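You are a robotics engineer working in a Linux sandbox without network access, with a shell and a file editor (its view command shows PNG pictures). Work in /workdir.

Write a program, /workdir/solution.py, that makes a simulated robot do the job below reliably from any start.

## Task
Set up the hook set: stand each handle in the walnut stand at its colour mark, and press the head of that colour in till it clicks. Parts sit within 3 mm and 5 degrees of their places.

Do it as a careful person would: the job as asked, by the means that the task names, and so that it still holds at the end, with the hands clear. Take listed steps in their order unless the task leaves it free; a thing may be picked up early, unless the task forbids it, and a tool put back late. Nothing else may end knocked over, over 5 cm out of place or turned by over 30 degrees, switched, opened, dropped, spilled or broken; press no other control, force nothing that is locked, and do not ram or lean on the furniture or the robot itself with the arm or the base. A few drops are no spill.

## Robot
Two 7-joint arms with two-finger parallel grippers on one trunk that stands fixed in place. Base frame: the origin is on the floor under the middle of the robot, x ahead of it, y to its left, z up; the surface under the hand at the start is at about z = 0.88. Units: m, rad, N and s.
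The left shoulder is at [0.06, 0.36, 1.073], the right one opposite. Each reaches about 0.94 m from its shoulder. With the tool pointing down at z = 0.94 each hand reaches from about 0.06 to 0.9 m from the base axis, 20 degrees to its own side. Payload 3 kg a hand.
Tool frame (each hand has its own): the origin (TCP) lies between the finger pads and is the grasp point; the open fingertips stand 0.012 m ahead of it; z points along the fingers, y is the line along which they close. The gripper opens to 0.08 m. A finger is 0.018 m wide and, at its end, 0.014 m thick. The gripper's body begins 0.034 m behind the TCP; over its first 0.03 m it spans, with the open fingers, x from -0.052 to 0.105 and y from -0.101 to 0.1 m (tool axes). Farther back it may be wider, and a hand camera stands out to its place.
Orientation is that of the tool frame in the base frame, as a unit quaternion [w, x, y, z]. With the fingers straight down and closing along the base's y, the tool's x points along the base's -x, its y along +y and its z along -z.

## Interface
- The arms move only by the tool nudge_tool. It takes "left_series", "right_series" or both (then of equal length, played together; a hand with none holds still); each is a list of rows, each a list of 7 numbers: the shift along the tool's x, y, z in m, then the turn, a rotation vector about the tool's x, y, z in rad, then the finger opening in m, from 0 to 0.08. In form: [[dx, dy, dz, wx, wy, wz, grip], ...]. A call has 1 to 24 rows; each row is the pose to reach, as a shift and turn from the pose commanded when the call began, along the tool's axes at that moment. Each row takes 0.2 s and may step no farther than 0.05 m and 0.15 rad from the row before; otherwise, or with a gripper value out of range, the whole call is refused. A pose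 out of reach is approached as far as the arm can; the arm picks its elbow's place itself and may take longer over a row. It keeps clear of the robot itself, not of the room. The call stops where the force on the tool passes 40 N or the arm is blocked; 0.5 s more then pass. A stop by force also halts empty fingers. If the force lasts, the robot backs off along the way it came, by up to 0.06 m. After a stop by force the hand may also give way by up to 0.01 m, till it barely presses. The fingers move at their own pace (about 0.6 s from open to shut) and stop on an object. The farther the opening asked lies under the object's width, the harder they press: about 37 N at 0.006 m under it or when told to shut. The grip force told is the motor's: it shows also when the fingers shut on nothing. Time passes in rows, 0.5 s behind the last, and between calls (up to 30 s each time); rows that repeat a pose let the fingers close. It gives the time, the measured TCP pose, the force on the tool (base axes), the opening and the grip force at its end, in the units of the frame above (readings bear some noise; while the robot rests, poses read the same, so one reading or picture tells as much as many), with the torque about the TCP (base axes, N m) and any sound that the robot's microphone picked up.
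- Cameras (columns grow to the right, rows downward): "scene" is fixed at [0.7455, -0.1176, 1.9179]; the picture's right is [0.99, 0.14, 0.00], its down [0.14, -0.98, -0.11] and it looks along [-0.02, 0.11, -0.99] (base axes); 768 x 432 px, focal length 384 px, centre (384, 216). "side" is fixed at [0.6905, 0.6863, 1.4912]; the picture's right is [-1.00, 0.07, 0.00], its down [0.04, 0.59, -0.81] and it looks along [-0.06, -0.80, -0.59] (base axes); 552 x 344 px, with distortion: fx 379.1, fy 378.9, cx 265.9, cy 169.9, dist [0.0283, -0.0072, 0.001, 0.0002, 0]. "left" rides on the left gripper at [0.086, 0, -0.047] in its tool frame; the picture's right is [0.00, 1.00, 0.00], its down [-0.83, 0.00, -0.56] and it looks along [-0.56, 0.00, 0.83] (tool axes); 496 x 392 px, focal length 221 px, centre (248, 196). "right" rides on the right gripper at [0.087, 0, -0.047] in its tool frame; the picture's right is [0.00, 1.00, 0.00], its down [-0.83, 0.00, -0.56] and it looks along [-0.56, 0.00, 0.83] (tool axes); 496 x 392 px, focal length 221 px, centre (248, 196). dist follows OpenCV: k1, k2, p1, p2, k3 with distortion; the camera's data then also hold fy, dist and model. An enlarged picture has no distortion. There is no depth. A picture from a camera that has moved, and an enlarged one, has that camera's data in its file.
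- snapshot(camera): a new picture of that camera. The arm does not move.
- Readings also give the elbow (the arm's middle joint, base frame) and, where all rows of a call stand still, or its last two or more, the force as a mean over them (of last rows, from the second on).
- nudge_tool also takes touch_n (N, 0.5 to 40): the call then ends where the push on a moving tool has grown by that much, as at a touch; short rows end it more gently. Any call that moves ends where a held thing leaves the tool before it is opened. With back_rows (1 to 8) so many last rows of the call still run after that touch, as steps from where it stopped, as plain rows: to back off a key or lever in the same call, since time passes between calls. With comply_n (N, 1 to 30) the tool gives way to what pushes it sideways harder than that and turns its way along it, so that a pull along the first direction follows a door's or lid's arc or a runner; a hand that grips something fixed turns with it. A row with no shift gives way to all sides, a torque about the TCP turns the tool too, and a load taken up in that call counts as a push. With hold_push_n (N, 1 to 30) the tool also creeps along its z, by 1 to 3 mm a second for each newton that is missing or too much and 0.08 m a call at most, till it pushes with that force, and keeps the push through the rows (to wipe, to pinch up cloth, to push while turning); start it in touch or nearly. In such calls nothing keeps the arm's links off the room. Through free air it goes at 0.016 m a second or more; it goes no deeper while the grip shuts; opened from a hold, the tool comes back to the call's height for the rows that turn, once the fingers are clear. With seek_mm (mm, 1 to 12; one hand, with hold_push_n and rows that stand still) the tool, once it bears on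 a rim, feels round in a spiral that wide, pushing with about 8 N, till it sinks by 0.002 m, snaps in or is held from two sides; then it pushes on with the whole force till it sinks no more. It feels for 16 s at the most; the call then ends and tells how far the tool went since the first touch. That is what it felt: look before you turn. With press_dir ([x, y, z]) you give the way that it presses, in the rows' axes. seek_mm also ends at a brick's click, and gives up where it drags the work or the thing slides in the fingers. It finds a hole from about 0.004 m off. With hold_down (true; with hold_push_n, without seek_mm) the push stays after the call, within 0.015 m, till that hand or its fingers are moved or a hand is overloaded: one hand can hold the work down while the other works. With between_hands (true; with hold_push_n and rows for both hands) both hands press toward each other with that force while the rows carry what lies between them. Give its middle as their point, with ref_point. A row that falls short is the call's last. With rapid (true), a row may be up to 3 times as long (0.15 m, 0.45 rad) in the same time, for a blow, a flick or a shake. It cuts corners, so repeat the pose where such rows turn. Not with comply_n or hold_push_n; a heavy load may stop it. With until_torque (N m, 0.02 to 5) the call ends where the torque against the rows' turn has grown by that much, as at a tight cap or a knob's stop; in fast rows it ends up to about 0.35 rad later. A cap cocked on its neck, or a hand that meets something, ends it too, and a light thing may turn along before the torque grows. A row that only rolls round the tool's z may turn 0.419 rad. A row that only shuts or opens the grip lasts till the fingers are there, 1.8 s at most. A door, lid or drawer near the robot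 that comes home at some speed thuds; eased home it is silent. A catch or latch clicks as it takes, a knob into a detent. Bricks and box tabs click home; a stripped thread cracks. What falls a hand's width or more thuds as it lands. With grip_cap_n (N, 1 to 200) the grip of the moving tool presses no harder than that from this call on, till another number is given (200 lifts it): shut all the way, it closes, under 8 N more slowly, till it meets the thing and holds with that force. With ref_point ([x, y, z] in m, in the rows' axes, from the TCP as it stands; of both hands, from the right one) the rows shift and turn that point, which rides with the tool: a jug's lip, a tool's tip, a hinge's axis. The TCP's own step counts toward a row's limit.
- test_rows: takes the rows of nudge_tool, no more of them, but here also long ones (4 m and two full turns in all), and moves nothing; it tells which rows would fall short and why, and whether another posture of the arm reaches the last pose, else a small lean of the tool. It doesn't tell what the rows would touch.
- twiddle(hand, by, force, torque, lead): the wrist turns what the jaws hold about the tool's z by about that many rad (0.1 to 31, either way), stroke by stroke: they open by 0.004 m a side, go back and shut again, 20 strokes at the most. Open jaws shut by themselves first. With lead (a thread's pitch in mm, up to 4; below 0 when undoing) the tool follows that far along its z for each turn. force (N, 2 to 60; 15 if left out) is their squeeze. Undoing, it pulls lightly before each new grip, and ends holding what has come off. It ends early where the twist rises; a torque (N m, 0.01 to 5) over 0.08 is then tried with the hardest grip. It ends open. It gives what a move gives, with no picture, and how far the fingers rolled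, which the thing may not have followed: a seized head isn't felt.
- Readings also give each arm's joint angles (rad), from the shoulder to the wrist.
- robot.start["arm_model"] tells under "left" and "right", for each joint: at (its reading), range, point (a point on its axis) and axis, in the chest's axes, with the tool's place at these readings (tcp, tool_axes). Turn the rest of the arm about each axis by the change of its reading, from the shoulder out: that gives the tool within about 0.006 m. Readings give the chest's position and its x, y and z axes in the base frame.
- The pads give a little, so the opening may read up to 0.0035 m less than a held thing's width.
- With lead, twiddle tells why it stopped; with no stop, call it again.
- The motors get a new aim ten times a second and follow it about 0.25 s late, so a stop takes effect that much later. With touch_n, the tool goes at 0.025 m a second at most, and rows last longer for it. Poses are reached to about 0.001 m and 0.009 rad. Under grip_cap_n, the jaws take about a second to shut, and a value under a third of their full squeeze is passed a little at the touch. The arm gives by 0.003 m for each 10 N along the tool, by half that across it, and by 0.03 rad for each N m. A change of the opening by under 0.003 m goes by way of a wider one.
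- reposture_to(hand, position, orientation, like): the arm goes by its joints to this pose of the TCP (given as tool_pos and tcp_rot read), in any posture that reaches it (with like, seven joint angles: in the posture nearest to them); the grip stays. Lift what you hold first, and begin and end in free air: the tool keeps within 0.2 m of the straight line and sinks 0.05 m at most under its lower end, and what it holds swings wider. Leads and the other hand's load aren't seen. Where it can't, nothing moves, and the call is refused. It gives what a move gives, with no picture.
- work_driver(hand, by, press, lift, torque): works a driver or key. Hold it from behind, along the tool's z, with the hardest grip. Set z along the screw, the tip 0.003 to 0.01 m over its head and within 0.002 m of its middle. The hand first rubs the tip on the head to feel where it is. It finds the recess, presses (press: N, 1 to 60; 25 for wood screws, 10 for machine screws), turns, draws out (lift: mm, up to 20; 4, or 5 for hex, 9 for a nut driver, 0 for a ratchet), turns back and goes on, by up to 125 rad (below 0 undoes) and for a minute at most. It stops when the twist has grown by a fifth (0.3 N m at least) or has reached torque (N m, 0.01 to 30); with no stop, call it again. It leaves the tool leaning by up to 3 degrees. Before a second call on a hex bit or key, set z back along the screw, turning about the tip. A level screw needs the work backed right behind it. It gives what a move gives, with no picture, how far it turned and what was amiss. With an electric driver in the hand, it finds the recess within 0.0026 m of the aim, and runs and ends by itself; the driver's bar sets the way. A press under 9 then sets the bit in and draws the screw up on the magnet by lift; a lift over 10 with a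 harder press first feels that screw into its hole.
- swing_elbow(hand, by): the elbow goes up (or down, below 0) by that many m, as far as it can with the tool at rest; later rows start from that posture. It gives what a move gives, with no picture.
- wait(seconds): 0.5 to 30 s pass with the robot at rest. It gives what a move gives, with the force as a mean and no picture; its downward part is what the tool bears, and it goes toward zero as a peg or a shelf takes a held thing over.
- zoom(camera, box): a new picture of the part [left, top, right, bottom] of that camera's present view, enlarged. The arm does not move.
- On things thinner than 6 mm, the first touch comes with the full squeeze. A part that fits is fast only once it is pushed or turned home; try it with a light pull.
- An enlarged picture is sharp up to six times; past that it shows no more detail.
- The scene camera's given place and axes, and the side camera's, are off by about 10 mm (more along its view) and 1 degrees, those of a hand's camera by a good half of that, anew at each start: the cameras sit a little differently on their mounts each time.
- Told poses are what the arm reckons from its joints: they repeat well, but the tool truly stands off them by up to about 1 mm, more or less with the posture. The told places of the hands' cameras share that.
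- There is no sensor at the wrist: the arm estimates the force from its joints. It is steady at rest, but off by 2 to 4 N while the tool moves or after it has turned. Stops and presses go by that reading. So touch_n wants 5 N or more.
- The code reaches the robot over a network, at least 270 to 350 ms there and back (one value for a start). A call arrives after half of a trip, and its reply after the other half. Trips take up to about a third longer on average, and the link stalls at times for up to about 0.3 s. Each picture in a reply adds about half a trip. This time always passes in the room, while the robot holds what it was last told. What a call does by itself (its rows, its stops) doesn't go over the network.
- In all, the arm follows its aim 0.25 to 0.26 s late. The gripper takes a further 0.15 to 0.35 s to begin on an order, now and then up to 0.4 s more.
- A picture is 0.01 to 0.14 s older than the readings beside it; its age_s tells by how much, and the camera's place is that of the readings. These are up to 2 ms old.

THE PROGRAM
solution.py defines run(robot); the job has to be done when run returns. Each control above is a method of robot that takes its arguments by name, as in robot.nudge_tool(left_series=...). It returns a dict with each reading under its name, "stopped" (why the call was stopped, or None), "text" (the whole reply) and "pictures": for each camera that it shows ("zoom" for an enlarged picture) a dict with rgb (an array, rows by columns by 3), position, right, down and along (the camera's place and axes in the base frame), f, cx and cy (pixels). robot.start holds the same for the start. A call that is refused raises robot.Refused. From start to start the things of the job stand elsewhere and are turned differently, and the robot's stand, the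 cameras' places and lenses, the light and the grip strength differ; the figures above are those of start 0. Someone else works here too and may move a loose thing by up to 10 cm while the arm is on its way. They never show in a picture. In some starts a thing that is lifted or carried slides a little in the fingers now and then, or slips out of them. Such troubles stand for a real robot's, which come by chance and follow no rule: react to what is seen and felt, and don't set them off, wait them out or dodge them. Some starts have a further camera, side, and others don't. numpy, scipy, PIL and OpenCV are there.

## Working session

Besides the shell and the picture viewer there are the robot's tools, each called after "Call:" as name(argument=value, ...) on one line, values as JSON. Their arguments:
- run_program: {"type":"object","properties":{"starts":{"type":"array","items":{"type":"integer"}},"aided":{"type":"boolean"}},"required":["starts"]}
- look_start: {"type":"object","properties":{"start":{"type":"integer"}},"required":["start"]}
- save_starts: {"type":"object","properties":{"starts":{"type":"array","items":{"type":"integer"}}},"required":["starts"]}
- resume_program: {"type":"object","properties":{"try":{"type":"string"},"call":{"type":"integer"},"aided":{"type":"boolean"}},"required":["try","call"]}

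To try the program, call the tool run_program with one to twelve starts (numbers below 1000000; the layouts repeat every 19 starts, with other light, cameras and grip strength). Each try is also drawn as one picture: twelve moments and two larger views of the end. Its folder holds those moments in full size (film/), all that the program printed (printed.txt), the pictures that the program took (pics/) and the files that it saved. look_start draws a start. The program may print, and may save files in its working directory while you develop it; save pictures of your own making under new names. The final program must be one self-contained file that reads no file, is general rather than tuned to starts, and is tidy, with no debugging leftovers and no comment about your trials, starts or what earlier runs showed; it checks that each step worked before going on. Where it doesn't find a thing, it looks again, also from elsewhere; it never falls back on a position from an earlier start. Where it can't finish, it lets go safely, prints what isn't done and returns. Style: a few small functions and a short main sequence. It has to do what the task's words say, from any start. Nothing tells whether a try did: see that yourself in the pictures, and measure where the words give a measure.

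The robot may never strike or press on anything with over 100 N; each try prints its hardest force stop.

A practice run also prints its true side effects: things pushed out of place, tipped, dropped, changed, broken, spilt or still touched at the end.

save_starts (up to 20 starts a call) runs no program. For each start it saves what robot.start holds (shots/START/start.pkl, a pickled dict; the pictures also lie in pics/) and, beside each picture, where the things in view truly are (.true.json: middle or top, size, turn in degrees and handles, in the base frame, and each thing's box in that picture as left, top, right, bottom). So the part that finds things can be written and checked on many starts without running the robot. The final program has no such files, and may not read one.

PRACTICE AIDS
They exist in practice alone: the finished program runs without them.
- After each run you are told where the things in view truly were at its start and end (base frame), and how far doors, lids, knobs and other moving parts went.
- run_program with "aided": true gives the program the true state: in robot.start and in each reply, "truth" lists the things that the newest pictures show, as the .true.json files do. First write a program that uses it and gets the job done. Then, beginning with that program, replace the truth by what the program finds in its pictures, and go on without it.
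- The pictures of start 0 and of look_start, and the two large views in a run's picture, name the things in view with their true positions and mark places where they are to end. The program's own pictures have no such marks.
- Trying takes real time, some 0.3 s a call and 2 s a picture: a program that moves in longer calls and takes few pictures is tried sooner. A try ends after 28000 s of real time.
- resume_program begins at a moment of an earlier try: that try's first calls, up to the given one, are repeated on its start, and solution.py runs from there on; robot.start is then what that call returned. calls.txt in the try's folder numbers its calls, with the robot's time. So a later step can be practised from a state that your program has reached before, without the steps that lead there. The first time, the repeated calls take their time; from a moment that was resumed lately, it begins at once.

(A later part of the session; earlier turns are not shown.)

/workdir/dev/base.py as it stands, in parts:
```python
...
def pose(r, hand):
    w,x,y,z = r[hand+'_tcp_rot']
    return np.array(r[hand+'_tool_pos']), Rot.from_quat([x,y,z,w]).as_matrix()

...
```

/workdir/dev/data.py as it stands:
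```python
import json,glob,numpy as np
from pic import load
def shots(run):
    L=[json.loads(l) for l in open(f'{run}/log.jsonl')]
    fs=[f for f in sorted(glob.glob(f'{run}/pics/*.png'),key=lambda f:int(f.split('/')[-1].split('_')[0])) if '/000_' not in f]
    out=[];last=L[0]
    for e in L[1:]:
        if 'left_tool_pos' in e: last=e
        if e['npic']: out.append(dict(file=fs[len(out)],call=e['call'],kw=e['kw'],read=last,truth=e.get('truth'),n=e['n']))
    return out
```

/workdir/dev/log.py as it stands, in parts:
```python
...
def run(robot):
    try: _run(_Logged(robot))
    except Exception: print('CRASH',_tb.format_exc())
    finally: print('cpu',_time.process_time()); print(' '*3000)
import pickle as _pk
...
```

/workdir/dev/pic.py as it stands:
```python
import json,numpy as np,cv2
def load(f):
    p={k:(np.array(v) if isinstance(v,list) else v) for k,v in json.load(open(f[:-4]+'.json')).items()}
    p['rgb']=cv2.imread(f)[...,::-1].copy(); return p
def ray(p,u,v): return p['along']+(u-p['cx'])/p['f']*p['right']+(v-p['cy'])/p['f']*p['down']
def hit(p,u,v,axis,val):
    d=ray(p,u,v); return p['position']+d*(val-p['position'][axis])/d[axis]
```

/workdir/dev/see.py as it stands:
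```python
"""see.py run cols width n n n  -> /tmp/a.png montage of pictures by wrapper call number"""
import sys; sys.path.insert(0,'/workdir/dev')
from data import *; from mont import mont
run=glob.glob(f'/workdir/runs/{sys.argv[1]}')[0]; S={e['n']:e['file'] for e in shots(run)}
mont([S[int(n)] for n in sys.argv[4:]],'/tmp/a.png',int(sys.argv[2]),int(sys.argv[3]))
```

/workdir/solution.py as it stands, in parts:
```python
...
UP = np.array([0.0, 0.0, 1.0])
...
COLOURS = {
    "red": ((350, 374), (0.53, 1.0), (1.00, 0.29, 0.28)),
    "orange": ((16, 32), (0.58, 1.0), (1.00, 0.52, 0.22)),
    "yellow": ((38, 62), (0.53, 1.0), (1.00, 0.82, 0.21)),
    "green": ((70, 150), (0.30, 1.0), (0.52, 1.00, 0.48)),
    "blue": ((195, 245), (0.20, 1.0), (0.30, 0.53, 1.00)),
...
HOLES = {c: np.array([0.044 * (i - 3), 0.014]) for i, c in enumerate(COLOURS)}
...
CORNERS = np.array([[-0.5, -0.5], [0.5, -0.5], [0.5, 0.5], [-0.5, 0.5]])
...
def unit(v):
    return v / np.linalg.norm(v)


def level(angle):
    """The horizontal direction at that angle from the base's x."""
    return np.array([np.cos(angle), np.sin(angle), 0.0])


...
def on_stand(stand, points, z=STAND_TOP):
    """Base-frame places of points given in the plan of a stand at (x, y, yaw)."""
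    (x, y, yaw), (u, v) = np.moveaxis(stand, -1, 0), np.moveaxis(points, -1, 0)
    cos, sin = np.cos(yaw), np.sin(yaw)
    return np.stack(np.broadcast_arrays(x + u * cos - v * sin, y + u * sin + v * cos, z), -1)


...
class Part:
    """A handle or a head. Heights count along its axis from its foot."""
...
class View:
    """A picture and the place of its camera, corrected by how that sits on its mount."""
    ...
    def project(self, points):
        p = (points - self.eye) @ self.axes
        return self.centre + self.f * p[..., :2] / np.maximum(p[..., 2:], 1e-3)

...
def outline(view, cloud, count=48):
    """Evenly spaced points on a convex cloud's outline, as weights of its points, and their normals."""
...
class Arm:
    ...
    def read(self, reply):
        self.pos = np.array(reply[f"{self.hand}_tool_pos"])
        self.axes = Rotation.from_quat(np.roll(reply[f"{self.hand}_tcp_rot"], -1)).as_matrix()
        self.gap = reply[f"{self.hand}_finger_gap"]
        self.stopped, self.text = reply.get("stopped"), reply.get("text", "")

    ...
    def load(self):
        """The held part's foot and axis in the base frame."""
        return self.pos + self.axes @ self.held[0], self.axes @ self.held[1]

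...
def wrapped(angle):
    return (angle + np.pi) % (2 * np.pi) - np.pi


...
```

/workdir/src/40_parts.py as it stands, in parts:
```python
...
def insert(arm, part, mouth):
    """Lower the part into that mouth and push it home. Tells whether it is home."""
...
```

Call:
run_program(starts=[1,2,3,4,5,6,7,8], aided=true)

```text
start 1: the program ran to its end; ended at 1196 s after 616 calls; force stops 0; side effects: none; picture: runs/011_start1/film.png
truly, at the start (base frame, m): walnut hook stand middle [0.86, -0.056, 0.902], turned 0.0 degrees; hook handle middle [0.806, 0.255, 0.932], turned -123.0 degrees; hook handle middle [0.753, 0.261, 0.932], turned -123.0 degrees; hook handle middle [0.753, 0.174, 0.932], turned -123.0 degrees; hook handle middle [0.7, 0.181, 0.932], turned -123.0 degrees; hook handle middle [0.779, 0.301, 0.932], turned -123.0 degrees; hook handle middle [0.78, 0.215, 0.932], turned -123.0 degrees; hook handle middle [0.727, 0.221, 0.932], turned -123.0 degrees; hook head middle [0.791, -0.318, 0.933], turned -90.0 degrees; hook head middle [0.839, -0.293, 0.933], turned -90.0 degrees; hook head middle [0.79, -0.222, 0.933], turned -90.0 degrees; hook head middle [0.839, -0.245, 0.933], turned -90.0 degrees; hook head middle [0.839, -0.341, 0.933], turned -90.0 degrees; hook head middle [0.792, -0.366, 0.933], turned -90.0 degrees; hook head middle [0.791, -0.27, 0.933], turned -90.0 degrees; handle block middle [0.76, 0.228, 0.895], turned -123.0 degrees
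truly, at the end (base frame, m): walnut hook stand middle [0.752, -0.03, 0.901], turned 7.0 degrees; hook handle middle [0.619, -0.032, 0.936], turned -128.0 degrees; hook handle middle [0.662, -0.027, 0.936], turned -128.0 degrees; hook handle middle [0.706, -0.021, 0.937], turned -127.0 degrees; hook handle middle [0.75, -0.016, 0.937], turned -127.0 degrees; hook handle middle [0.793, -0.01, 0.937], turned -143.0 degrees; hook handle middle [0.837, -0.005, 0.938], turned -134.0 degrees; hook handle middle [0.881, 0.001, 0.938], turned -133.0 degrees; hook head middle [0.791, -0.318, 0.933], turned -89.0 degrees; hook head middle [0.839, -0.294, 0.933], turned -89.0 degrees; hook head middle [0.79, -0.222, 0.933], turned -89.0 degrees; hook head middle [0.839, -0.246, 0.933], turned -89.0 degrees; hook head middle [0.793, -0.01, 1.013], turned -62.0 degrees; hook head middle [0.837, -0.005, 1.013], turned -33.0 degrees; hook head middle [0.88, 0.001, 1.013], turned -70.0 degrees; head block middle [0.815, -0.294, 0.892], turned -89.0 degrees

start 2: the program ran to its end; ended at 507 s after 251 calls; force stops 0; side effects: none; picture: runs/011_start2/film.png
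truly, at the start (base frame, m): walnut hook stand middle [0.796, -0.024, 0.902], turned 166.0 degrees; hook handle middle [0.712, 0.361, 0.932], turned -58.0 degrees; hook handle middle [0.684, 0.315, 0.932], turned -58.0 degrees; hook handle middle [0.762, 0.279, 0.932], turned -58.0 degrees; hook handle middle [0.734, 0.234, 0.932], turned -58.0 degrees; hook handle middle [0.658, 0.356, 0.932], turned -58.0 degrees; hook handle middle [0.737, 0.32, 0.932], turned -58.0 degrees; hook handle middle [0.709, 0.274, 0.932], turned -58.0 degrees; hook head middle [0.728, -0.282, 0.933], turned -70.0 degrees; hook head middle [0.765, -0.243, 0.933], turned -70.0 degrees; hook head middle [0.695, -0.191, 0.933], turned -70.0 degrees; hook head middle [0.748, -0.197, 0.933], turned -70.0 degrees; hook head middle [0.781, -0.288, 0.933], turned -70.0 degrees; hook head middle [0.744, -0.327, 0.933], turned -70.0 degrees; hook head middle [0.711, -0.236, 0.933], turned -70.0 degrees; handle block middle [0.717, 0.307, 0.895], turned -58.0 degrees
truly, at the end (base frame, m): walnut hook stand middle [0.77, -0.013, 0.902], turned 164.0 degrees; hook handle middle [0.712, 0.361, 0.932], turned -58.0 degrees; hook handle middle [0.851, -0.051, 0.938], turned -84.0 degrees; hook handle middle [0.809, -0.039, 0.938], turned -82.0 degrees; hook handle middle [0.766, -0.027, 0.938], turned -79.0 degrees; hook handle middle [0.725, -0.015, 0.938], turned -89.0 degrees; hook handle middle [0.682, -0.004, 0.938], turned -89.0 degrees; hook handle middle [0.639, 0.009, 0.938], turned -83.0 degrees; hook head middle [0.728, -0.28, 0.933], turned -70.0 degrees; hook head middle [0.851, -0.051, 1.013], turned -58.0 degrees; hook head middle [0.809, -0.039, 1.013], turned -61.0 degrees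; hook head middle [0.766, -0.027, 1.014], turned -57.0 degrees; hook head middle [0.725, -0.015, 1.014], turned -48.0 degrees; hook head middle [0.682, -0.004, 1.014], turned -43.0 degrees; hook head middle [0.639, 0.009, 1.014], turned -48.0 degrees; handle block middle [0.717, 0.307, 0.895], turned -58.0 degrees

start 3: the program ran to its end; ended at 625 s after 310 calls; force stops 0; side effects: none; picture: runs/011_start3/film.png
truly, at the start (base frame, m): walnut hook stand middle [0.841, 0.059, 0.902], turned -77.0 degrees; hook handle middle [0.832, 0.412, 0.932], turned -98.0 degrees; hook handle middle [0.781, 0.395, 0.932], turned -98.0 degrees; hook handle middle [0.819, 0.317, 0.932], turned -98.0 degrees; hook handle middle [0.768, 0.3, 0.932], turned -98.0 degrees; hook handle middle [0.788, 0.442, 0.932], turned -98.0 degrees; hook handle middle [0.825, 0.364, 0.932], turned -98.0 degrees; hook handle middle [0.774, 0.347, 0.932], turned -98.0 degrees; hook head middle [0.703, -0.283, 0.933], turned -77.0 degrees; hook head middle [0.744, -0.249, 0.933], turned -77.0 degrees; hook head middle [0.682, -0.189, 0.933], turned -77.0 degrees; hook head middle [0.734, -0.202, 0.933], turned -77.0 degrees; hook head middle [0.755, -0.296, 0.933], turned -77.0 degrees; hook head middle [0.713, -0.33, 0.933], turned -77.0 degrees; hook head middle [0.692, -0.236, 0.933], turned -77.0 degrees; head block middle [0.721, -0.254, 0.892], turned -77.0 degrees
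truly, at the end (base frame, m): walnut hook stand middle [0.79, 0.045, 0.902], turned -55.0 degrees; hook handle middle [0.725, 0.162, 0.938], turned -96.0 degrees; hook handle middle [0.75, 0.126, 0.938], turned -97.0 degrees; hook handle middle [0.776, 0.09, 0.938], turned -107.0 degrees; hook handle middle [0.801, 0.053, 0.938], turned -92.0 degrees; hook handle middle [0.827, 0.018, 0.938], turned -110.0 degrees; hook handle middle [0.853, -0.019, 0.938], turned -94.0 degrees; hook handle middle [0.877, -0.054, 0.938], turned -99.0 degrees; hook head middle [0.725, 0.162, 1.013], turned -28.0 degrees; hook head middle [0.75, 0.126, 1.013], turned -33.0 degrees; hook head middle [0.776, 0.09, 1.013], turned -43.0 degrees; hook head middle [0.801, 0.053, 1.013], turned -43.0 degrees; hook head middle [0.827, 0.017, 1.014], turned -55.0 degrees; hook head middle [0.852, -0.019, 1.014], turned -57.0 degrees; hook head middle [0.877, -0.054, 1.013], turned -68.0 degrees; handle block middle [0.801, 0.368, 0.895], turned -98.0 degrees

start 4: the program ran to its end; ended at 547 s after 273 calls; force stops 0; side effects: none; picture: runs/011_start4/film.png
truly, at the start (base frame, m): walnut hook stand middle [0.817, 0.051, 0.902], turned 47.0 degrees; hook handle middle [0.781, 0.437, 0.932], turned -89.0 degrees; hook handle middle [0.733, 0.412, 0.932], turned -89.0 degrees; hook handle middle [0.782, 0.341, 0.932], turned -89.0 degrees; hook handle middle [0.734, 0.316, 0.932], turned -89.0 degrees; hook handle middle [0.733, 0.46, 0.932], turned -89.0 degrees; hook handle middle [0.782, 0.389, 0.932], turned -89.0 degrees; hook handle middle [0.734, 0.364, 0.932], turned -89.0 degrees; hook head middle [0.728, -0.278, 0.933], turned -58.0 degrees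; hook head middle [0.756, -0.232, 0.933], turned -58.0 degrees; hook head middle [0.678, -0.196, 0.933], turned -58.0 degrees; hook head middle [0.731, -0.191, 0.933], turned -58.0 degrees; hook head middle [0.781, -0.273, 0.933], turned -58.0 degrees; hook head middle [0.753, -0.319, 0.933], turned -58.0 degrees; hook head middle [0.703, -0.237, 0.933], turned -58.0 degrees; head block middle [0.736, -0.245, 0.892], turned -58.0 degrees
truly, at the end (base frame, m): walnut hook stand middle [0.795, 0.037, 0.902], turned 45.0 degrees; hook handle middle [0.691, -0.046, 0.938], turned -127.0 degrees; hook handle middle [0.723, -0.015, 0.938], turned -120.0 degrees; hook handle middle [0.754, 0.015, 0.938], turned -117.0 degrees; hook handle middle [0.785, 0.047, 0.938], turned -100.0 degrees; hook handle middle [0.816, 0.078, 0.938], turned -134.0 degrees; hook handle middle [0.847, 0.109, 0.938], turned -114.0 degrees; hook handle middle [0.878, 0.14, 0.938], turned -110.0 degrees; hook head middle [0.691, -0.046, 1.013], turned -40.0 degrees; hook head middle [0.723, -0.016, 1.014], turned -42.0 degrees; hook head middle [0.754, 0.015, 1.014], turned -46.0 degrees; hook head middle [0.785, 0.047, 1.014], turned -43.0 degrees; hook head middle [0.816, 0.078, 1.013], turned -46.0 degrees; hook head middle [0.847, 0.109, 1.013], turned -41.0 degrees; hook head middle [0.878, 0.14, 1.013], turned -48.0 degrees; handle block middle [0.758, 0.389, 0.895], turned -89.0 degrees

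start 5: the program ran to its end; ended at 287 s after 142 calls; force stops 0; side effects: hookset handle red is still touched; picture: runs/011_start5/film.png
truly, at the start (base frame, m): walnut hook stand middle [0.8, 0.05, 0.902], turned 141.0 degrees; hook handle middle [0.852, 0.377, 0.932], turned -120.0 degrees; hook handle middle [0.799, 0.381, 0.932], turned -120.0 degrees; hook handle middle [0.804, 0.294, 0.932], turned -120.0 degrees; hook handle middle [0.75, 0.298, 0.932], turned -120.0 degrees; hook handle middle [0.823, 0.422, 0.932], turned -120.0 degrees; hook handle middle [0.828, 0.336, 0.932], turned -120.0 degrees; hook handle middle [0.774, 0.339, 0.932], turned -120.0 degrees; hook head middle [0.708, -0.25, 0.933], turned -66.0 degrees; hook head middle [0.742, -0.209, 0.933], turned -66.0 degrees; hook head middle [0.669, -0.163, 0.933], turned -66.0 degrees; hook head middle [0.723, -0.165, 0.933], turned -66.0 degrees; hook head middle [0.762, -0.253, 0.933], turned -66.0 degrees; hook head middle [0.728, -0.294, 0.933], turned -66.0 degrees; hook head middle [0.689, -0.206, 0.933], turned -66.0 degrees; head block middle [0.72, -0.219, 0.892], turned -66.0 degrees
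truly, at the end (base frame, m): walnut hook stand middle [0.738, 0.075, 0.902], turned 145.0 degrees; hook handle middle [0.662, 0.42, 1.182], turned -121.0 degrees; hook handle middle [0.799, 0.381, 0.932], turned -120.0 degrees; hook handle middle [0.766, 0.038, 0.938], turned -137.0 degrees; hook handle middle [0.73, 0.063, 0.938], turned -135.0 degrees; hook handle middle [0.694, 0.089, 0.938], turned -144.0 degrees; hook handle middle [0.658, 0.115, 0.938], turned -140.0 degrees; hook handle middle [0.622, 0.14, 0.938], turned -136.0 degrees; hook head middle [0.708, -0.25, 0.933], turned -66.0 degrees; hook head middle [0.742, -0.209, 0.933], turned -66.0 degrees; hook head middle [0.669, -0.163, 0.933], turned -66.0 degrees; hook head middle [0.723, -0.165, 0.933], turned -66.0 degrees; hook head middle [0.762, -0.253, 0.933], turned -66.0 degrees; hook head middle [0.728, -0.294, 0.933], turned -66.0 degrees; hook head middle [0.689, -0.206, 0.933], turned -66.0 degrees; handle block middle [0.807, 0.348, 0.895], turned -120.0 degrees

start 6: the program ran to its end; ended at 78 s after 45 calls; force stops 0; side effects: none; picture: runs/011_start6/film.png
truly, at the start (base frame, m): walnut hook stand middle [0.904, 0.017, 0.902], turned 100.0 degrees; hook handle middle [0.766, 0.244, 0.932], turned -95.0 degrees; hook handle middle [0.716, 0.224, 0.932], turned -95.0 degrees; hook handle middle [0.758, 0.148, 0.932], turned -95.0 degrees; hook handle middle [0.708, 0.128, 0.932], turned -95.0 degrees; hook handle middle [0.72, 0.272, 0.932], turned -95.0 degrees; hook handle middle [0.762, 0.196, 0.932], turned -95.0 degrees; hook handle middle [0.712, 0.176, 0.932], turned -95.0 degrees; hook head middle [0.675, -0.356, 0.933], turned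 -105.0 degrees; hook head middle [0.728, -0.345, 0.933], turned -105.0 degrees; hook head middle [0.7, -0.263, 0.933], turned -105.0 degrees; hook head middle [0.74, -0.299, 0.933], turned -105.0 degrees; hook head middle [0.716, -0.392, 0.933], turned -105.0 degrees; hook head middle [0.663, -0.403, 0.933], turned -105.0 degrees; hook head middle [0.688, -0.31, 0.933], turned -105.0 degrees; head block middle [0.705, -0.339, 0.892], turned -105.0 degrees
truly, at the end (base frame, m): walnut hook stand middle [0.904, 0.017, 0.902], turned 100.0 degrees; hook handle middle [0.766, 0.244, 0.932], turned -95.0 degrees; hook handle middle [0.716, 0.224, 0.932], turned -95.0 degrees; hook handle middle [0.758, 0.148, 0.932], turned -95.0 degrees; hook handle middle [0.708, 0.128, 0.932], turned -95.0 degrees; hook handle middle [0.72, 0.272, 0.932], turned -95.0 degrees; hook handle middle [0.762, 0.196, 0.932], turned -95.0 degrees; hook handle middle [0.712, 0.176, 0.932], turned -95.0 degrees; hook head middle [0.675, -0.356, 0.933], turned -105.0 degrees; hook head middle [0.728, -0.345, 0.933], turned -105.0 degrees; hook head middle [0.7, -0.263, 0.933], turned -105.0 degrees; hook head middle [0.74, -0.299, 0.933], turned -105.0 degrees; hook head middle [0.716, -0.392, 0.933], turned -105.0 degrees; hook head middle [0.663, -0.403, 0.933], turned -105.0 degrees; hook head middle [0.688, -0.31, 0.933], turned -105.0 degrees; head block middle [0.705, -0.339, 0.892], turned -105.0 degrees

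start 7: the program ran to its end; ended at 213 s after 113 calls; force stops 0; side effects: hookset handle green is still touched; picture: runs/011_start7/film.png
truly, at the start (base frame, m): walnut hook stand middle [0.839, 0.064, 0.902], turned 82.0 degrees; hook handle middle [0.812, 0.395, 0.932], turned -110.0 degrees; hook handle middle [0.759, 0.388, 0.932], turned -110.0 degrees; hook handle middle [0.78, 0.304, 0.932], turned -110.0 degrees; hook handle middle [0.726, 0.298, 0.932], turned -110.0 degrees; hook handle middle [0.775, 0.434, 0.932], turned -110.0 degrees; hook handle middle [0.796, 0.35, 0.932], turned -110.0 degrees; hook handle middle [0.743, 0.343, 0.932], turned -110.0 degrees; hook head middle [0.712, -0.259, 0.933], turned -53.0 degrees; hook head middle [0.736, -0.211, 0.933], turned -53.0 degrees; hook head middle [0.655, -0.182, 0.933], turned -53.0 degrees; hook head middle [0.707, -0.173, 0.933], turned -53.0 degrees; hook head middle [0.765, -0.249, 0.933], turned -53.0 degrees; hook head middle [0.741, -0.297, 0.933], turned -53.0 degrees; hook head middle [0.683, -0.221, 0.933], turned -53.0 degrees; head block middle [0.717, -0.225, 0.892], turned -53.0 degrees
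truly, at the end (base frame, m): walnut hook stand middle [0.839, 0.064, 0.902], turned 82.0 degrees; hook handle middle [0.806, -0.064, 0.938], turned -142.0 degrees; hook handle middle [0.812, -0.021, 0.938], turned -139.0 degrees; hook handle middle [0.818, 0.022, 0.938], turned -130.0 degrees; hook handle middle [0.66, 0.42, 1.172], turned -112.0 degrees; hook handle middle [0.775, 0.434, 0.932], turned -110.0 degrees; hook handle middle [0.796, 0.35, 0.932], turned -110.0 degrees; hook handle middle [0.743, 0.343, 0.932], turned -110.0 degrees; hook head middle [0.712, -0.259, 0.933], turned -53.0 degrees; hook head middle [0.736, -0.211, 0.933], turned -53.0 degrees; hook head middle [0.655, -0.182, 0.933], turned -53.0 degrees; hook head middle [0.707, -0.173, 0.933], turned -53.0 degrees; hook head middle [0.765, -0.249, 0.933], turned -53.0 degrees; hook head middle [0.741, -0.297, 0.933], turned -53.0 degrees; hook head middle [0.683, -0.221, 0.933], turned -53.0 degrees; handle block middle [0.773, 0.358, 0.895], turned -110.0 degrees

start 8: the program ran to its end; ended at 585 s after 287 calls; force stops 0; side effects: none; picture: runs/011_start8/film.png
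truly, at the start (base frame, m): walnut hook stand middle [0.785, 0.083, 0.902], turned 172.0 degrees; hook handle middle [0.736, 0.362, 0.932], turned -92.0 degrees; hook handle middle [0.687, 0.34, 0.932], turned -92.0 degrees; hook handle middle [0.732, 0.266, 0.932], turned -92.0 degrees; hook handle middle [0.683, 0.244, 0.932], turned -92.0 degrees; hook handle middle [0.689, 0.388, 0.932], turned -92.0 degrees; hook handle middle [0.734, 0.314, 0.932], turned -92.0 degrees; hook handle middle [0.685, 0.292, 0.932], turned -92.0 degrees; hook head middle [0.781, -0.298, 0.933], turned -80.0 degrees; hook head middle [0.824, -0.266, 0.933], turned -80.0 degrees; hook head middle [0.765, -0.203, 0.933], turned -80.0 degrees; hook head middle [0.816, -0.219, 0.933], turned -80.0 degrees; hook head middle [0.832, -0.313, 0.933], turned -80.0 degrees; hook head middle [0.789, -0.345, 0.933], turned -80.0 degrees; hook head middle [0.773, -0.25, 0.933], turned -80.0 degrees; handle block middle [0.71, 0.315, 0.895], turned -92.0 degrees
truly, at the end (base frame, m): walnut hook stand middle [0.749, 0.079, 0.902], turned 157.0 degrees; hook handle middle [0.864, 0.014, 0.938], turned -131.0 degrees; hook handle middle [0.823, 0.031, 0.938], turned -129.0 degrees; hook handle middle [0.783, 0.049, 0.938], turned -110.0 degrees; hook handle middle [0.743, 0.066, 0.938], turned -120.0 degrees; hook handle middle [0.702, 0.083, 0.938], turned -128.0 degrees; hook handle middle [0.662, 0.101, 0.938], turned -126.0 degrees; hook handle middle [0.621, 0.119, 0.938], turned -128.0 degrees; hook head middle [0.864, 0.014, 1.013], turned -63.0 degrees; hook head middle [0.823, 0.031, 1.013], turned -39.0 degrees; hook head middle [0.783, 0.049, 1.014], turned -72.0 degrees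; hook head middle [0.743, 0.066, 1.013], turned -59.0 degrees; hook head middle [0.702, 0.083, 1.013], turned -48.0 degrees; hook head middle [0.662, 0.101, 1.014], turned -43.0 degrees; hook head middle [0.622, 0.119, 1.014], turned -49.0 degrees; handle block middle [0.71, 0.315, 0.895], turned -92.0 degrees
```

```bash
cd /workdir; for s in 1 2 3 4 5 6 7 8; do echo == $s; grep -v '^ *$' runs/011_start$s/printed.txt | grep -Ev '^#[0-9]+ (take .*\[0\.[0-9]+ +-?0|gap|held|over|press|socket \[|home|front|pull)' | cut -c1-200 | uniq -c | head -12; done; echo; for s in 5 7; do grep -v '^ *$' runs/011_start$s/printed.txt | tail -17 | head -12| cut -c1-200; done
```

```text
== 1
      1 #16 mount [ -1.8146   0.4256 -12.6166   1.3948   6.0727   8.3423] [ 0.8603 -0.0575  0.0015  0.9241] [0.8765 0.8021 0.8631 0.8527 0.6057 0.7902]
      1 #32 mount [-2.3546 -1.9228 -1.5155 -0.6269 -4.7441 -1.7637] [ 0.8619 -0.056   0.0059  0.9234] [0.7679 0.7515 0.6741 0.7054 0.3542 0.5506]
      1 #81 take yellow handle [ 0.8164 -0.0439  0.892 ] 0.6126 [0.6875 1.    ]
      1 #146 take green handle [ 0.7438 -0.0081  0.892 ] 0.5783 [0.875 1.   ]
      1 #222 take yellow handle [ 0.668  -0.0116  0.892 ] 0.6411 [0.5625 1.    ]
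      1 #235 take yellow handle [ 0.7057 -0.0216  0.892 ] 0.6147 [0.5417 1.    ]
      1 #248 take yellow handle [ 0.7056 -0.0219  0.892 ] 0.6415 [0.4792 1.    ]
      1 #261 take green handle [ 0.7498 -0.0157  0.892 ] 0.5856 [0.9375 1.    ]
      1 red head: it is not where it was seen
      1 #279 take green handle [ 0.749  -0.0162  0.892 ] 0.578 [0.7708 1.    ]
      1 #292 take yellow handle [ 0.7059 -0.0221  0.892 ] 0.6246 [0.5 1. ]
      2 red head: it is not where it was seen
== 2
      1 #16 mount [ 1.0551  3.5975 10.6066 -4.9486 -6.8057  2.3472] [ 0.7966 -0.0236  2.9042  0.9246] [0.9762 0.9866 0.8929 0.9673 0.7932 0.9405]
      1 #32 mount [-0.7284  4.5049  1.8509 -2.428  -0.9531 10.6015] [ 0.7965 -0.0238  2.9068  0.9245] [0.9732 0.9211 0.9583 0.9315 0.683  0.8616]
      3 red handle: it is not where it was seen
      1 #110 take purple handle [ 0.7075 -0.0167  0.892 ] 0.6166 [0.8125 1.    ]
      1 not done: ['red handle', 'red head']
      1 cpu 11.258597936
== 3
      1 #16 mount [-3.3164  3.2679 -3.3246 -0.75   -4.113  -5.5349] [ 0.8428  0.0595 -1.3396  0.9247] [0.9033 0.8408 0.8512 0.7083 0.6399 0.7485]
      1 #32 mount [ 0.0672  2.9738 -9.662  -3.0271 -0.0808  6.9951] [ 0.8412  0.0603 -1.3379  0.9243] [0.9732 0.9583 0.9003 0.8988 0.875  0.9301]
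      1 #231 take pink handle [ 0.7924 -0.0608  0.892 ] 0.5624 [0.4375 1.    ]
      1 #245 take blue handle [ 0.7176 -0.0112  0.892 ] 0.6123 [0.6042 1.    ]
      1 not done: []
      1 cpu 11.001844054
== 4
      1 #16 mount [  1.6884  -0.9059   2.0291   2.9037 -10.2821   7.6804] [0.8179 0.0505 0.821  0.9244] [0.9226 0.8333 0.7827 0.8631 0.5714 0.811 ]
      1 #32 mount [ 0.6482  2.0615  2.3951 -5.787  -1.3397 -4.8701] [0.8184 0.0508 0.8214 0.9248] [0.9777 0.8795 0.9673 0.9807 0.9375 0.9747]
      1 yellow head: it is not where it was seen
      1 not done: []
      1 cpu 9.826832075
== 5
      1 #16 mount [-9.2308  1.3357 16.1501  0.3164 -5.2636  4.0784] [0.8005 0.0497 2.4559 0.924 ] [0.939  0.942  0.8423 0.9568 0.7307 0.9673]
      1 #32 mount [-5.4986 -2.1395  3.3051 -1.9697  2.5744  3.3693] [0.7992 0.05   2.4574 0.9243] [0.9821 0.9717 0.7679 0.8304 0.8185 0.9583]
      1 red handle: it does not come in line with its place
      1 it does not come in line with its place
      1 not done: ['red handle', 'orange handle', 'red head', 'orange head', 'yellow head', 'green head', 'blue head', 'purple head', 'pink head']
      1 cpu 6.159925976
== 6
      1 #16 mount [ -1.4813   7.7014   6.0365   8.8111   3.1903 -13.8678] [0.906  0.0182 1.7404 0.9252] [0.8438 0.7262 0.753  0.7292 0.0327 0.7292]
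      1 #30 mount [ -2.1967   7.6903   5.8564   8.249    3.6254 -15.96  ] [0.9056 0.0191 1.7419 0.9253] [0.9033 0.7307 0.8036 0.7515 0.0357 0.7336]
      1 #44 mount [ -1.4926   7.3822   5.8595   7.9423   3.245  -13.9039] [0.9061 0.0183 1.74   0.9254] [0.8512 0.7232 0.8065 0.7307 0.0298 0.7738]
      1 the right camera's views of the stand do not agree
      1 not done: ['red handle', 'orange handle', 'yellow handle', 'green handle', 'blue handle', 'purple handle', 'pink handle', 'red head', 'orange head', 'yellow head', 'green head', 'blue head', 'purple h
      1 cpu 3.430331386
== 7
      1 #16 mount [-5.4761  3.4842  5.9328  8.5911  5.335   3.9325] [0.8406 0.0639 1.4228 0.924 ] [0.8735 0.7217 0.7604 0.7589 0.5    0.7217]
      1 #32 mount [ 0.5291  4.0354 -2.0357 -0.5449  1.0852  2.6204] [0.8397 0.0637 1.423  0.9249] [0.9658 0.933  0.9628 0.9449 0.9479 0.872 ]
      1 green handle: it does not go in
      1 it does not go in
      1 not done: ['green handle', 'blue handle', 'purple handle', 'pink handle', 'red head', 'orange head', 'yellow head', 'green head', 'blue head', 'purple head', 'pink head']
      1 cpu 5.389788145
== 8
      1 #16 mount [-0.8938  1.3008 -4.8212  4.4951 -7.8865  0.321 ] [0.7835 0.0821 3.0106 0.9245] [0.9955 0.8854 0.9881 0.9926 0.6786 0.9955]
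      1 #32 mount [ 3.2447  3.4633  5.8908 -1.207  11.5826  1.5771] [0.7849 0.0838 3.014  0.9243] [0.9836 0.9509 0.9658 0.9777 0.8393 0.939 ]
      1 yellow head: it is not where it was seen
      1 not done: []
      1 cpu 11.445935897

#87 over [ 0.0301 -0.6897  6.5409]
#88 press 8 -0.9591 True False
#92 take pink handle [0.774  0.3394 0.886 ] 0.5876 [0.8125 1.    ]
#95 gap 0.0141
#99 held pink handle [ 1.0351  0.2252 -1.5753  6.8838  7.8647] [0.4792 0.9583] [0.6885 0.1224 1.0438]
#101 over [-0.491  -0.0229  6.22  ]
#102 press 8 -1.5796 True False
#109 take pink handle [0.6892 0.1223 0.892 ] 0.6203 [0.6875 1.    ]
#112 gap 0.0145
#114 pull right pink [0.7993 0.0502 2.4578] [-0.0676  0.0181  0.    ] [0.7365 0.0762 2.528 ] None
#118 pulled [0.7381 0.075  2.5256] [ 0.0016 -0.0013 -0.0023]
#121 take red handle [0.852  0.3771 0.886 ] 0.5965 [0.7083 1.    ]
#85 held green handle [ 1.8147  0.0317 -0.0492  3.5255  5.2797] [0.1875 0.    ] None
#87 over [ 1.4299 -0.3768 10.4199]
#88 press 8 39.2064 True False
#92 held green handle [  -2.8904   -0.0629   -0.9287 -100.65      1.0902] [0.4375 0.0625] [0.8257 0.0663 1.0455]
#95 held green handle [-1.0159 -0.0336  0.0582 -9.1418  1.0129] [0.375  0.1875] [0.8256 0.0652 1.0458]
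#97 over [ 0.7187 -0.2825  6.433 ]
#98 press 8 7.433 True False
#102 held green handle [-0.1876 -0.0784  0.0496  2.1933 -4.591 ] [0.3958 0.1875] [0.826  0.0654 1.0464]
#103 over [0.0977 0.2205 5.4256]
#104 press 8 7.4256 True False
#108 held green handle [-0.3966 -0.046   0.0942  0.0758 -0.9171] [0.3958 0.2083] [0.8266 0.0661 1.0456]
#110 over [-0.1286  0.1659  5.1133]
```

```bash
cd /workdir && cat > dev/inhand.py <<'E'
"""true in-hand pose over time"""
import sys,json,glob,numpy as np; sys.path.insert(0,'/workdir/dev')
from base import pose
np.set_printoptions(precision=1,suppress=True,linewidth=200)
for pat in sys.argv[1:]:
  for run in sorted(glob.glob('/workdir/runs/'+pat)):
    L=[json.loads(l) for l in open(run+'/log.jsonl')]; last=L[0]; prev={}
    for e in L:
        if 'left_tool_pos' in e: last=e
        if e.get('stopped') and 'as much as was asked' not in e['stopped']: print(run[-11:],e['n'],'STOP',e['stopped'][:200])
        for x in e.get('extra',[]):
            if 'heard' in x and 'snap' not in x: print(run[-11:],e['n'],x[:100])
        if not e['npic'] or not e.get('truth'): continue
        for h in ('left','right'):
            if 0.002<last[h+'_finger_gap']<0.0155 and last[h+'_gripper_force']>10:
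                p,R=pose(last,h); t=min([t for t in e['truth'] if t['name'].startswith('hook')],key=lambda t:np.linalg.norm(t['centre']-p))
                f=np.cross([0,0,1],R[:,1]); d=np.array(t['centre'])-p; d=np.array([d@f,d@R[:,1],d[2]])*1000-[1.5,0,-38 if 'handle' in t['name'] else -32.5]
                if (abs(d).max()>2.5 or t['tilt']>2) and np.abs(d-prev.get(h,0)).max()>1.2: print(run[-11:],e['n'],h,t['name'],d,'tilt',t['tilt'],'lean %.1f'%np.degrees(np.arccos(-R[2,2])),last[h+'_finger_gap'],last[h+'_gripper_force'])
                prev[h]=d
E
python dev/inhand.py '011*'; sed -n '/^#121/,$p' runs/011_start5/printed.txt | head -8;  sed -n '/^#7[0-9] take/,/^#88/p' runs/011_start7/printed.txt; grep -h pull runs/011_start1/printed.txt | head -12 | cut -c1-160; grep -h None runs/011_start[1248]/printed.txt | grep take
```

```text
/011_start1 106 left hook handle [ 1.2 -0.1  0.2] tilt 3 lean 29.6 0.0137 42.6
/011_start7 84 left hook handle [ -3.   -0.2 -18.7] tilt 5 lean 30.0 0.013 20.8
/011_start7 91 left hook handle [-1.   0.2 -9. ] tilt 8 lean 30.0 0.0134 20.8
/011_start7 94 left hook handle [ 3.7 -0.1 -8.1] tilt 2 lean 35.7 0.0134 21.2
#121 take red handle [0.852  0.3771 0.886 ] 0.5965 [0.7083 1.    ]
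#124 gap 0.0143
red handle: it does not come in line with its place
it does not come in line with its place
not done: ['red handle', 'orange handle', 'red head', 'orange head', 'yellow head', 'green head', 'blue head', 'purple head', 'pink head']
cpu 6.159925976
                                                                                                                                                                                                                                                                                                                                                                                                                                                                                                                                                                                                                                                                                                                                                                                                                                                                                                                                                                                                                                                                                                                                                                                                                                                                                                                                                                                                                                                                                                                                                                                                                                                                                                                                                                                                                                                                                                                                                                                                                                                                                                                                                                                                                         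                                                                                                                                                                                                                                                                                                                                                                                                                                                                                                                                                                                                                                                                                                                                                                                                                                                                                               
#78 take green handle [0.7264 0.2981 0.886 ] 0.598 [0.7708 1.    ]
#81 gap 0.0143
#85 held green handle [ 1.8147  0.0317 -0.0492  3.5255  5.2797] [0.1875 0.    ] None
#87 over [ 1.4299 -0.3768 10.4199]
#88 press 8 39.2064 True False
#87 pull right yellow [ 0.8615 -0.0559  0.0062] [-0.1159  0.0311  0.    ] [ 0.7457 -0.0244  0.0153] None
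#91 pulled [ 0.7453 -0.0221  0.0826] [-0.0004  0.0023  0.0673]
#151 pull right green [ 0.7468 -0.0214  0.0888] [-0.03  0.    0.  ] [ 0.7171 -0.0214  0.1099] None
#155 pulled [ 0.7129 -0.0223  0.0952] [-0.0042 -0.0009 -0.0147]
#226 pull right yellow [ 0.7126 -0.0222  0.0919] [ 0.1159 -0.0311  0.    ] [ 0.8287 -0.0526  0.105 ] stopped in row 16 (right hand): the force on the tool chang
#230 pulled [ 0.7517 -0.0306  0.1257] [-0.077   0.0221  0.0207]
#239 pull right yellow [ 0.7517 -0.0306  0.1257] [ 0.0869 -0.0233  0.    ] [ 0.8387 -0.0531  0.1422] stopped in row 7 (right hand): the force on the tool change
#243 pulled [ 0.7518 -0.0308  0.1242] [-0.0869  0.0223 -0.018 ]
#252 pull right yellow [ 0.7518 -0.0308  0.1242] [ 0.0869 -0.0233  0.    ] [ 0.8389 -0.0533  0.1404] stopped in row 7 (right hand): the force on the tool change
#256 pulled [ 0.7518 -0.0309  0.1246] [-0.0871  0.0224 -0.0158]
#265 pull right green [ 0.7518 -0.0309  0.1246] [ 0.0869 -0.0233  0.    ] [ 0.8379 -0.0543  0.0651] stopped in row 7 (right hand): the force on the tool changed
#269 pulled [ 0.7517 -0.0308  0.1246] [-0.0862  0.0235  0.0595]
#274 take red handle None 0.6652 [0.1875 0.    ]
#305 take green handle None 0.6856 [0.3125 0.    ]
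#310 take orange handle None 0.6987 [0.2708 0.    ]
#367 take green handle None 0.6835 [0.2917 0.    ]
#398 take yellow handle None 0.667 [0.2917 0.    ]
#403 take yellow handle None 0.685 [0.3125 0.    ]
#434 take red handle None 0.6548 [0.1875 0.    ]
#439 take red handle None 0.656 [0.1875 0.    ]
#444 take red handle None 0.6478 [0.25 0.  ]
#527 take red handle None 0.6719 [0.1875 0.    ]
#558 take green handle None 0.6637 [0.3125 0.    ]
#615 take red handle None 0.6512 [0.1875 0.    ]
#95 take pink handle None 0.7344 [0.2292 0.    ]
#100 take pink handle None 0.7204 [0.25 0.  ]
#105 take pink handle None 0.7169 [0.2083 0.    ]
#226 take yellow head None 0.0 [0.7708 0.375 ]
#197 take green handle None 0.6149 [0.1667 0.    ]
```

```bash
cd /workdir && sed -i "s/print(' '\*3000)/print(' \\\\n'*1500)/" dev/log.py && python - <<'E'
import json
L=[json.loads(l) for l in open('runs/011_start1/log.jsonl')]
p=None
for e in L[:270]:
    if e['npic'] and e.get('truth'):
        t=[t for t in e['truth'] if 'stand' in t['name']]
        if t and (t[0]['centre'],t[0]['tilt'])!=p: p=(t[0]['centre'],t[0]['tilt']); print(e['n'],t[0])
L=[json.loads(l) for l in open('runs/011_start7/log.jsonl')]
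for e in L[79:90]:
    if 'left_tool_pos' in e: print(e['n'],e['time'],e['left_tool_pos'],e['left_finger_gap'],e['left_gripper_force'],e['left_wrist_force'],e['extra'])
E
python dev/see.py 011_start7 4 400 84 85 92 95; cp /tmp/a.png /tmp/b.png; python dev/see.py 011_start5 4 400 127 129 131 133; cp /tmp/a.png /tmp/c.png;  python dev/see.py 011_start1 4 400 274 305 230 232; python -c "
import cv2,numpy as np; cv2.imwrite('/tmp/a.png',np.vstack([cv2.imread('/tmp/%s.png'%c) for c in 'bca']))"
```

```text
0 {'name': 'walnut hook stand', 'centre': [0.86, -0.056, 0.902], 'size': [0.33, 0.09, 0.044], 'yaw': 0.0, 'tilt': 0, 'foot_top_z': [0.88, 0.924]}
91 {'name': 'walnut hook stand', 'centre': [0.746, -0.021, 0.901], 'size': [0.33, 0.09, 0.044], 'yaw': 5.0, 'tilt': 0, 'foot_top_z': [0.877, 0.924]}
155 {'name': 'walnut hook stand', 'centre': [0.713, -0.022, 0.901], 'size': [0.33, 0.09, 0.044], 'yaw': 6.0, 'tilt': 1, 'foot_top_z': [0.877, 0.924]}
230 {'name': 'walnut hook stand', 'centre': [0.752, -0.03, 0.901], 'size': [0.33, 0.09, 0.044], 'yaw': 7.0, 'tilt': 0, 'foot_top_z': [0.878, 0.924]}
79 153.4 [0.7246, 0.2988, 0.9999] 0.0283 0.0 [-2.0, -0.5, 0.1] ["left joints allow a turn about the tool's z of: [1.222, -5.934]"]
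80 155.9 [0.7253, 0.2982, 0.9707] 0.0283 0.1 [1.2, -0.4, -0.1] ["left joints allow a turn about the tool's z of: [1.222, -5.934]"]
81 157.7 [0.7253, 0.2982, 0.9708] 0.0143 20.6 [1.0, -0.1, 0.0] ["left joints allow a turn about the tool's z of: [1.222, -5.934]"]
82 159.6 [0.7248, 0.2983, 1.0001] 0.0143 20.9 [1.5, -0.8, 0.1] ["left joints allow a turn about the tool's z of: [1.222, -5.934]"]
83 162.8 [0.8263, 0.0662, 1.0837] 0.013 20.8 [0.0, -0.5, 0.3] ["left joints allow a turn about the tool's z of: [0.698, -5.585]"]
86 166.6 [0.8255, 0.0667, 1.0259] 0.013 20.9 [2.7, -0.6, 13.4] ["left joints allow a turn about the tool's z of: [0.873, -5.76]"]
87 168.1 [0.8253, 0.0667, 1.0192] 0.0134 20.2 [3.9, -1.5, 20.4] ["left joints allow a turn about the tool's z of: [0.873, -5.76]"]
88 169.6 [0.825, 0.0661, 1.016] 0.0134 21.2 [1.1, 3.8, 1.9] ["left joints allow a turn about the tool's z of: [0.873, -5.76]", "stopped in row 3 (left hand): the force on the tool changed by as much as was asked; the commanded pose now lies on the row's line, as far along as the tool got"]
89 171.4 [0.8231, 0.0662, 1.0351] 0.0134 21.2 [0.5, 1.9, -1.7] ["left joints allow a turn about the tool's z of: [0.873, -5.585]"]
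```

View /tmp/a.png

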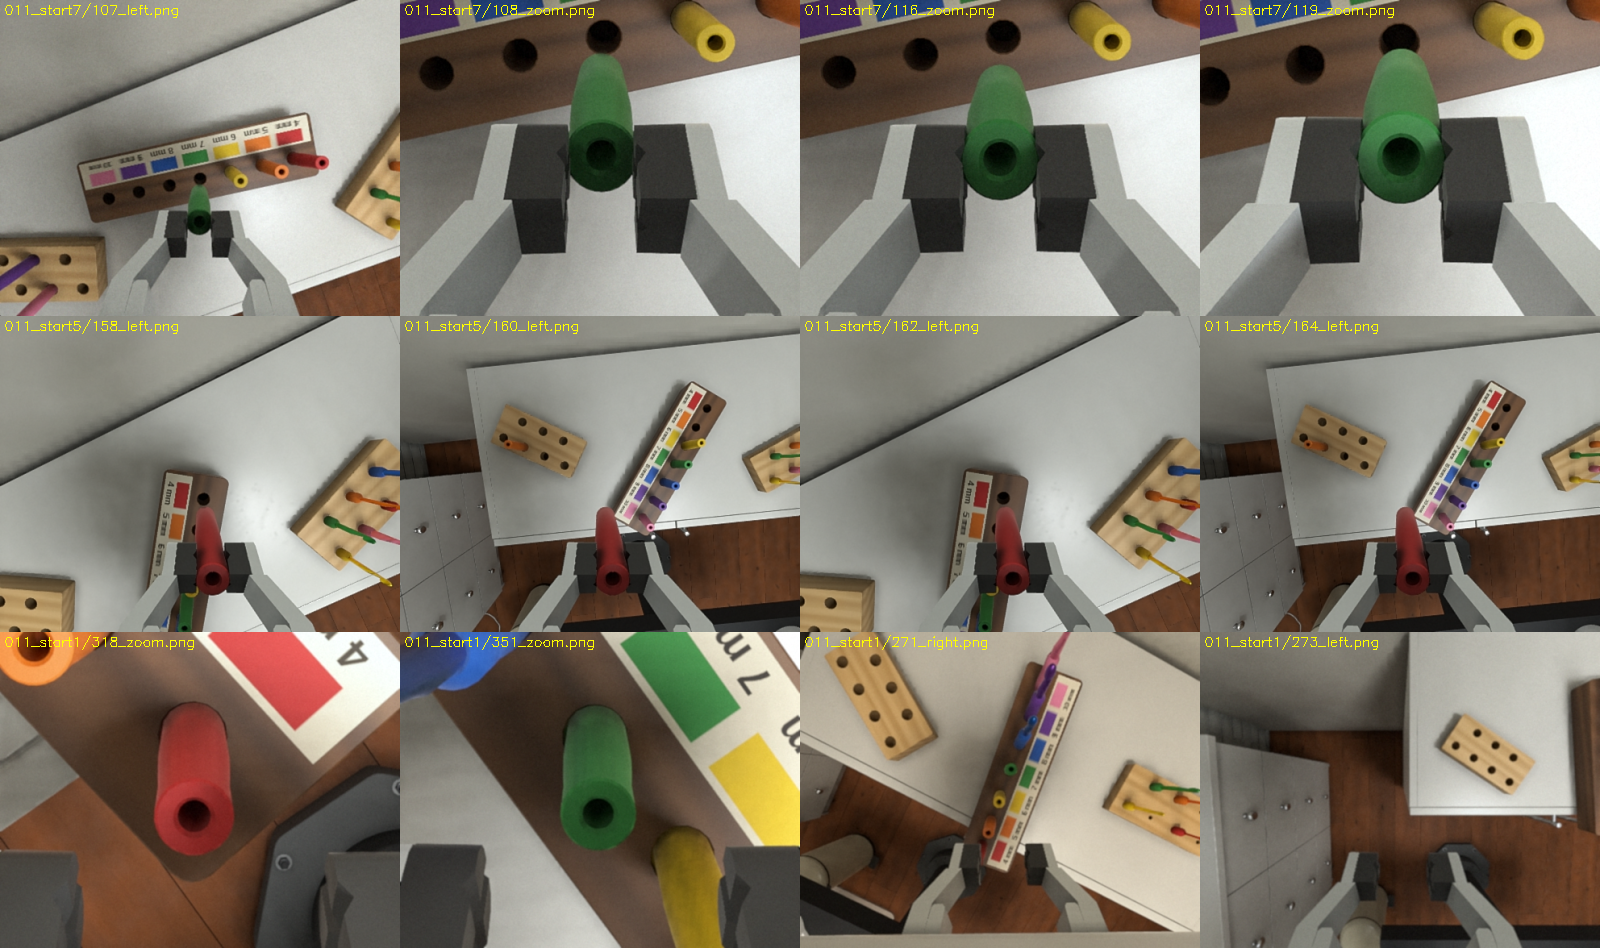

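```bash
cd /workdir && cat > dev/t_pull.py <<'E'
import re,glob,sys,numpy as np; sys.path.insert(0,'/workdir')
from solution import *
def arr(s): return [np.array(x.split(),float) for x in re.findall(r'\[([^\]]*)\]',s)]
D=[]
for f in sorted(glob.glob('/workdir/runs/*/printed.txt')):
    L=open(f).read().split('\n')
    for a,b in zip(L,L[1:]):
        if ' pull ' in a and a.endswith('None') and 'pulled' in b:
            s,way,goal=arr(a); D.append((f.split('/')[-2],a.split()[3],s,way[:2],arr(b)[0]))
def feet(s,h,d,F,eps,k):
    n=20; d=d/n
    for _ in range(n):
        r=(on_stand(s,F)-on_stand(s,h))[:,:2]; t=r[:,::-1]*[-1,1]; u=unit(d); loc=np.array([u@level(s[2])[:2],u@level(s[2]+np.pi/2)[:2]])
        N=np.maximum(1+k*(F/F[0]**2)@loc,0); w=0
        for _ in range(12):
            q=N/np.sqrt(((d+w*t)**2).sum(1)+(eps**2)*(d@d)); w=-(q*(t@d)).sum()/(q*(t*t).sum(1)).sum()
        p=on_stand(s,h)[:2]+d; s=np.r_[p-on_stand((s[2]+w)*UP,h)[:2],s[2]+w]
    return s
def ell(s,h,d,c):
    for _ in range(20):
        l=on_stand(s*UP,h)[:2]; w=(l[0]*d[1]-l[1]*d[0])/20/(c*c+h@h); p=on_stand(s,h)[:2]+d/20; s=np.r_[p-on_stand((s[2]+w)*UP,h)[:2],s[2]+w]
    return s
E=[]
for run,c,s,way,e in D:
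    h=HOLES[c]; d=(on_stand(e,h)-on_stand(s,h))[:2]; F=CORNERS*[.29,.05]
    r=[ell(s,h,d,.14),feet(s,h,d,F,.02,0),feet(s,h,d,F,.3,0),feet(s,h,d,F,.3,.015),feet(s,h,d,F,.6,.015),feet(s,h,d,F,.3,.03),feet(s,h,d,F,1,.03)]
    E.append([wrapped(x[2]-e[2]) for x in r])
    if len(sys.argv)>1: print(run,list(COLOURS).index(c),'len %.0f %.0f'%(np.linalg.norm(way)*1e3,np.linalg.norm(d)*1e3),'dir %.0f'%np.degrees(wrapped(np.arctan2(d[1],d[0])-s[2])),'turn %.2f'%wrapped(e[2]-s[2]),np.round(E[-1],2))
print(len(E),np.sqrt(np.mean(np.square(E),0)),np.abs(E).max(0))
E
python dev/t_pull.py v
cat > dev/t_vis.py <<'E'
"""replay recorded vision calls with the present code"""
import sys,pickle,time; sys.path.insert(0,'/workdir/dev'); sys.path.insert(0,'/workdir')
from solution import *
import solution as SOL
from data import *; from base import pose as tool_pose
def draw(view,shapes,k=1):
    im=cv2.resize(np.clip(view.rgb[...,::-1]*1.3,0,255).astype(np.uint8),None,fx=k,fy=k,interpolation=cv2.INTER_CUBIC)
    for c,col in shapes:
        w,n=outline(view,c)
        for u in view.project(w@c): cv2.circle(im,tuple(np.round(((u+.5)*k-.5)*16).astype(int)),14,(255,255,0),-1,cv2.LINE_AA,4)
    return im
def records(pat,fn):
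    for run in sorted(glob.glob('/workdir/runs/'+pat)):
        S={e['n']:e for e in shots(run)}
        try: f=open(run+'/vis.pkl','rb')
        except OSError: continue
        while True:
            try: r=pickle.load(f)
            except EOFError: break
            if r['fn']!=fn: continue
            e=S[r['src'][0]]; r['view']=View(load(e['file']),*r['src'][1:]); r['e']=e; r['id']='%s#%d'%(run.split('/')[-1],r['src'][0])
            r['args']=[Part(*a) if isinstance(a,tuple) and isinstance(a[0],str) else a for a in r['args']]
            yield r
def true_of(r,part,near):
    T=[t for t in r['truth'] or [] if t['name']=='hook '+part.kind]
    if len(T)==7: return T[part.index]
    return min(T,key=lambda t:np.linalg.norm(t['centre']-near),default=None)
E
```

```text
010_start0 3 len 110 110 dir -148 turn 0.21 [-0.14 -0.13 -0.13 -0.13 -0.14 -0.13 -0.14]
010_start0 3 len 80 80 dir 20 turn -0.09 [0.04 0.04 0.04 0.04 0.04 0.04 0.04]
011_start1 2 len 120 121 dir 165 turn 0.08 [-0.07 -0.07 -0.07 -0.06 -0.07 -0.06 -0.06]
011_start1 3 len 30 34 dir 176 turn 0.01 [0.02 0.02 0.02 0.02 0.02 0.02 0.02]
011_start2 5 len 60 59 dir -0 turn -0.03 [-0.   -0.   -0.   -0.   -0.   -0.01 -0.01]
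011_start2 6 len 30 32 dir -164 turn -0.01 [-0.01 -0.01 -0.01 -0.01 -0.01 -0.   -0.  ]
011_start3 4 len 60 59 dir -115 turn -0.19 [ 0.09 -0.02  0.    0.02  0.04  0.04  0.09]
011_start3 2 len 70 69 dir -79 turn 0.28 [-0.15  0.04 -0.01 -0.02 -0.07 -0.03 -0.11]
011_start3 6 len 80 80 dir -80 turn -0.28 [0.   0.   0.01 0.   0.01 0.   0.  ]
011_start3 4 len 120 115 dir 102 turn 0.56 [-0.33 -0.04 -0.11 -0.09 -0.17 -0.09 -0.24]
011_start4 4 len 120 120 dir 148 turn 0.18 [0.03 0.08 0.07 0.06 0.05 0.05 0.02]
011_start4 3 len 90 91 dir -43 turn -0.21 [0.17 0.14 0.14 0.14 0.15 0.14 0.16]
011_start5 6 len 70 68 dir 25 turn 0.07 [0.   0.   0.   0.01 0.01 0.01 0.01]
011_start8 5 len 50 49 dir 9 turn -0.01 [0.01 0.01 0.01 0.01 0.01 0.01 0.01]
011_start8 2 len 40 40 dir 57 turn -0.15 [0.07 0.01 0.02 0.03 0.04 0.04 0.06]
011_start8 4 len 50 48 dir -125 turn -0.11 [ 0.05 -0.    0.    0.01  0.02  0.03  0.05]
16 [0.1113 0.0568 0.0615 0.06   0.0744 0.0605 0.0932] [0.3251 0.1372 0.1418 0.1426 0.1741 0.1434 0.2438]
```

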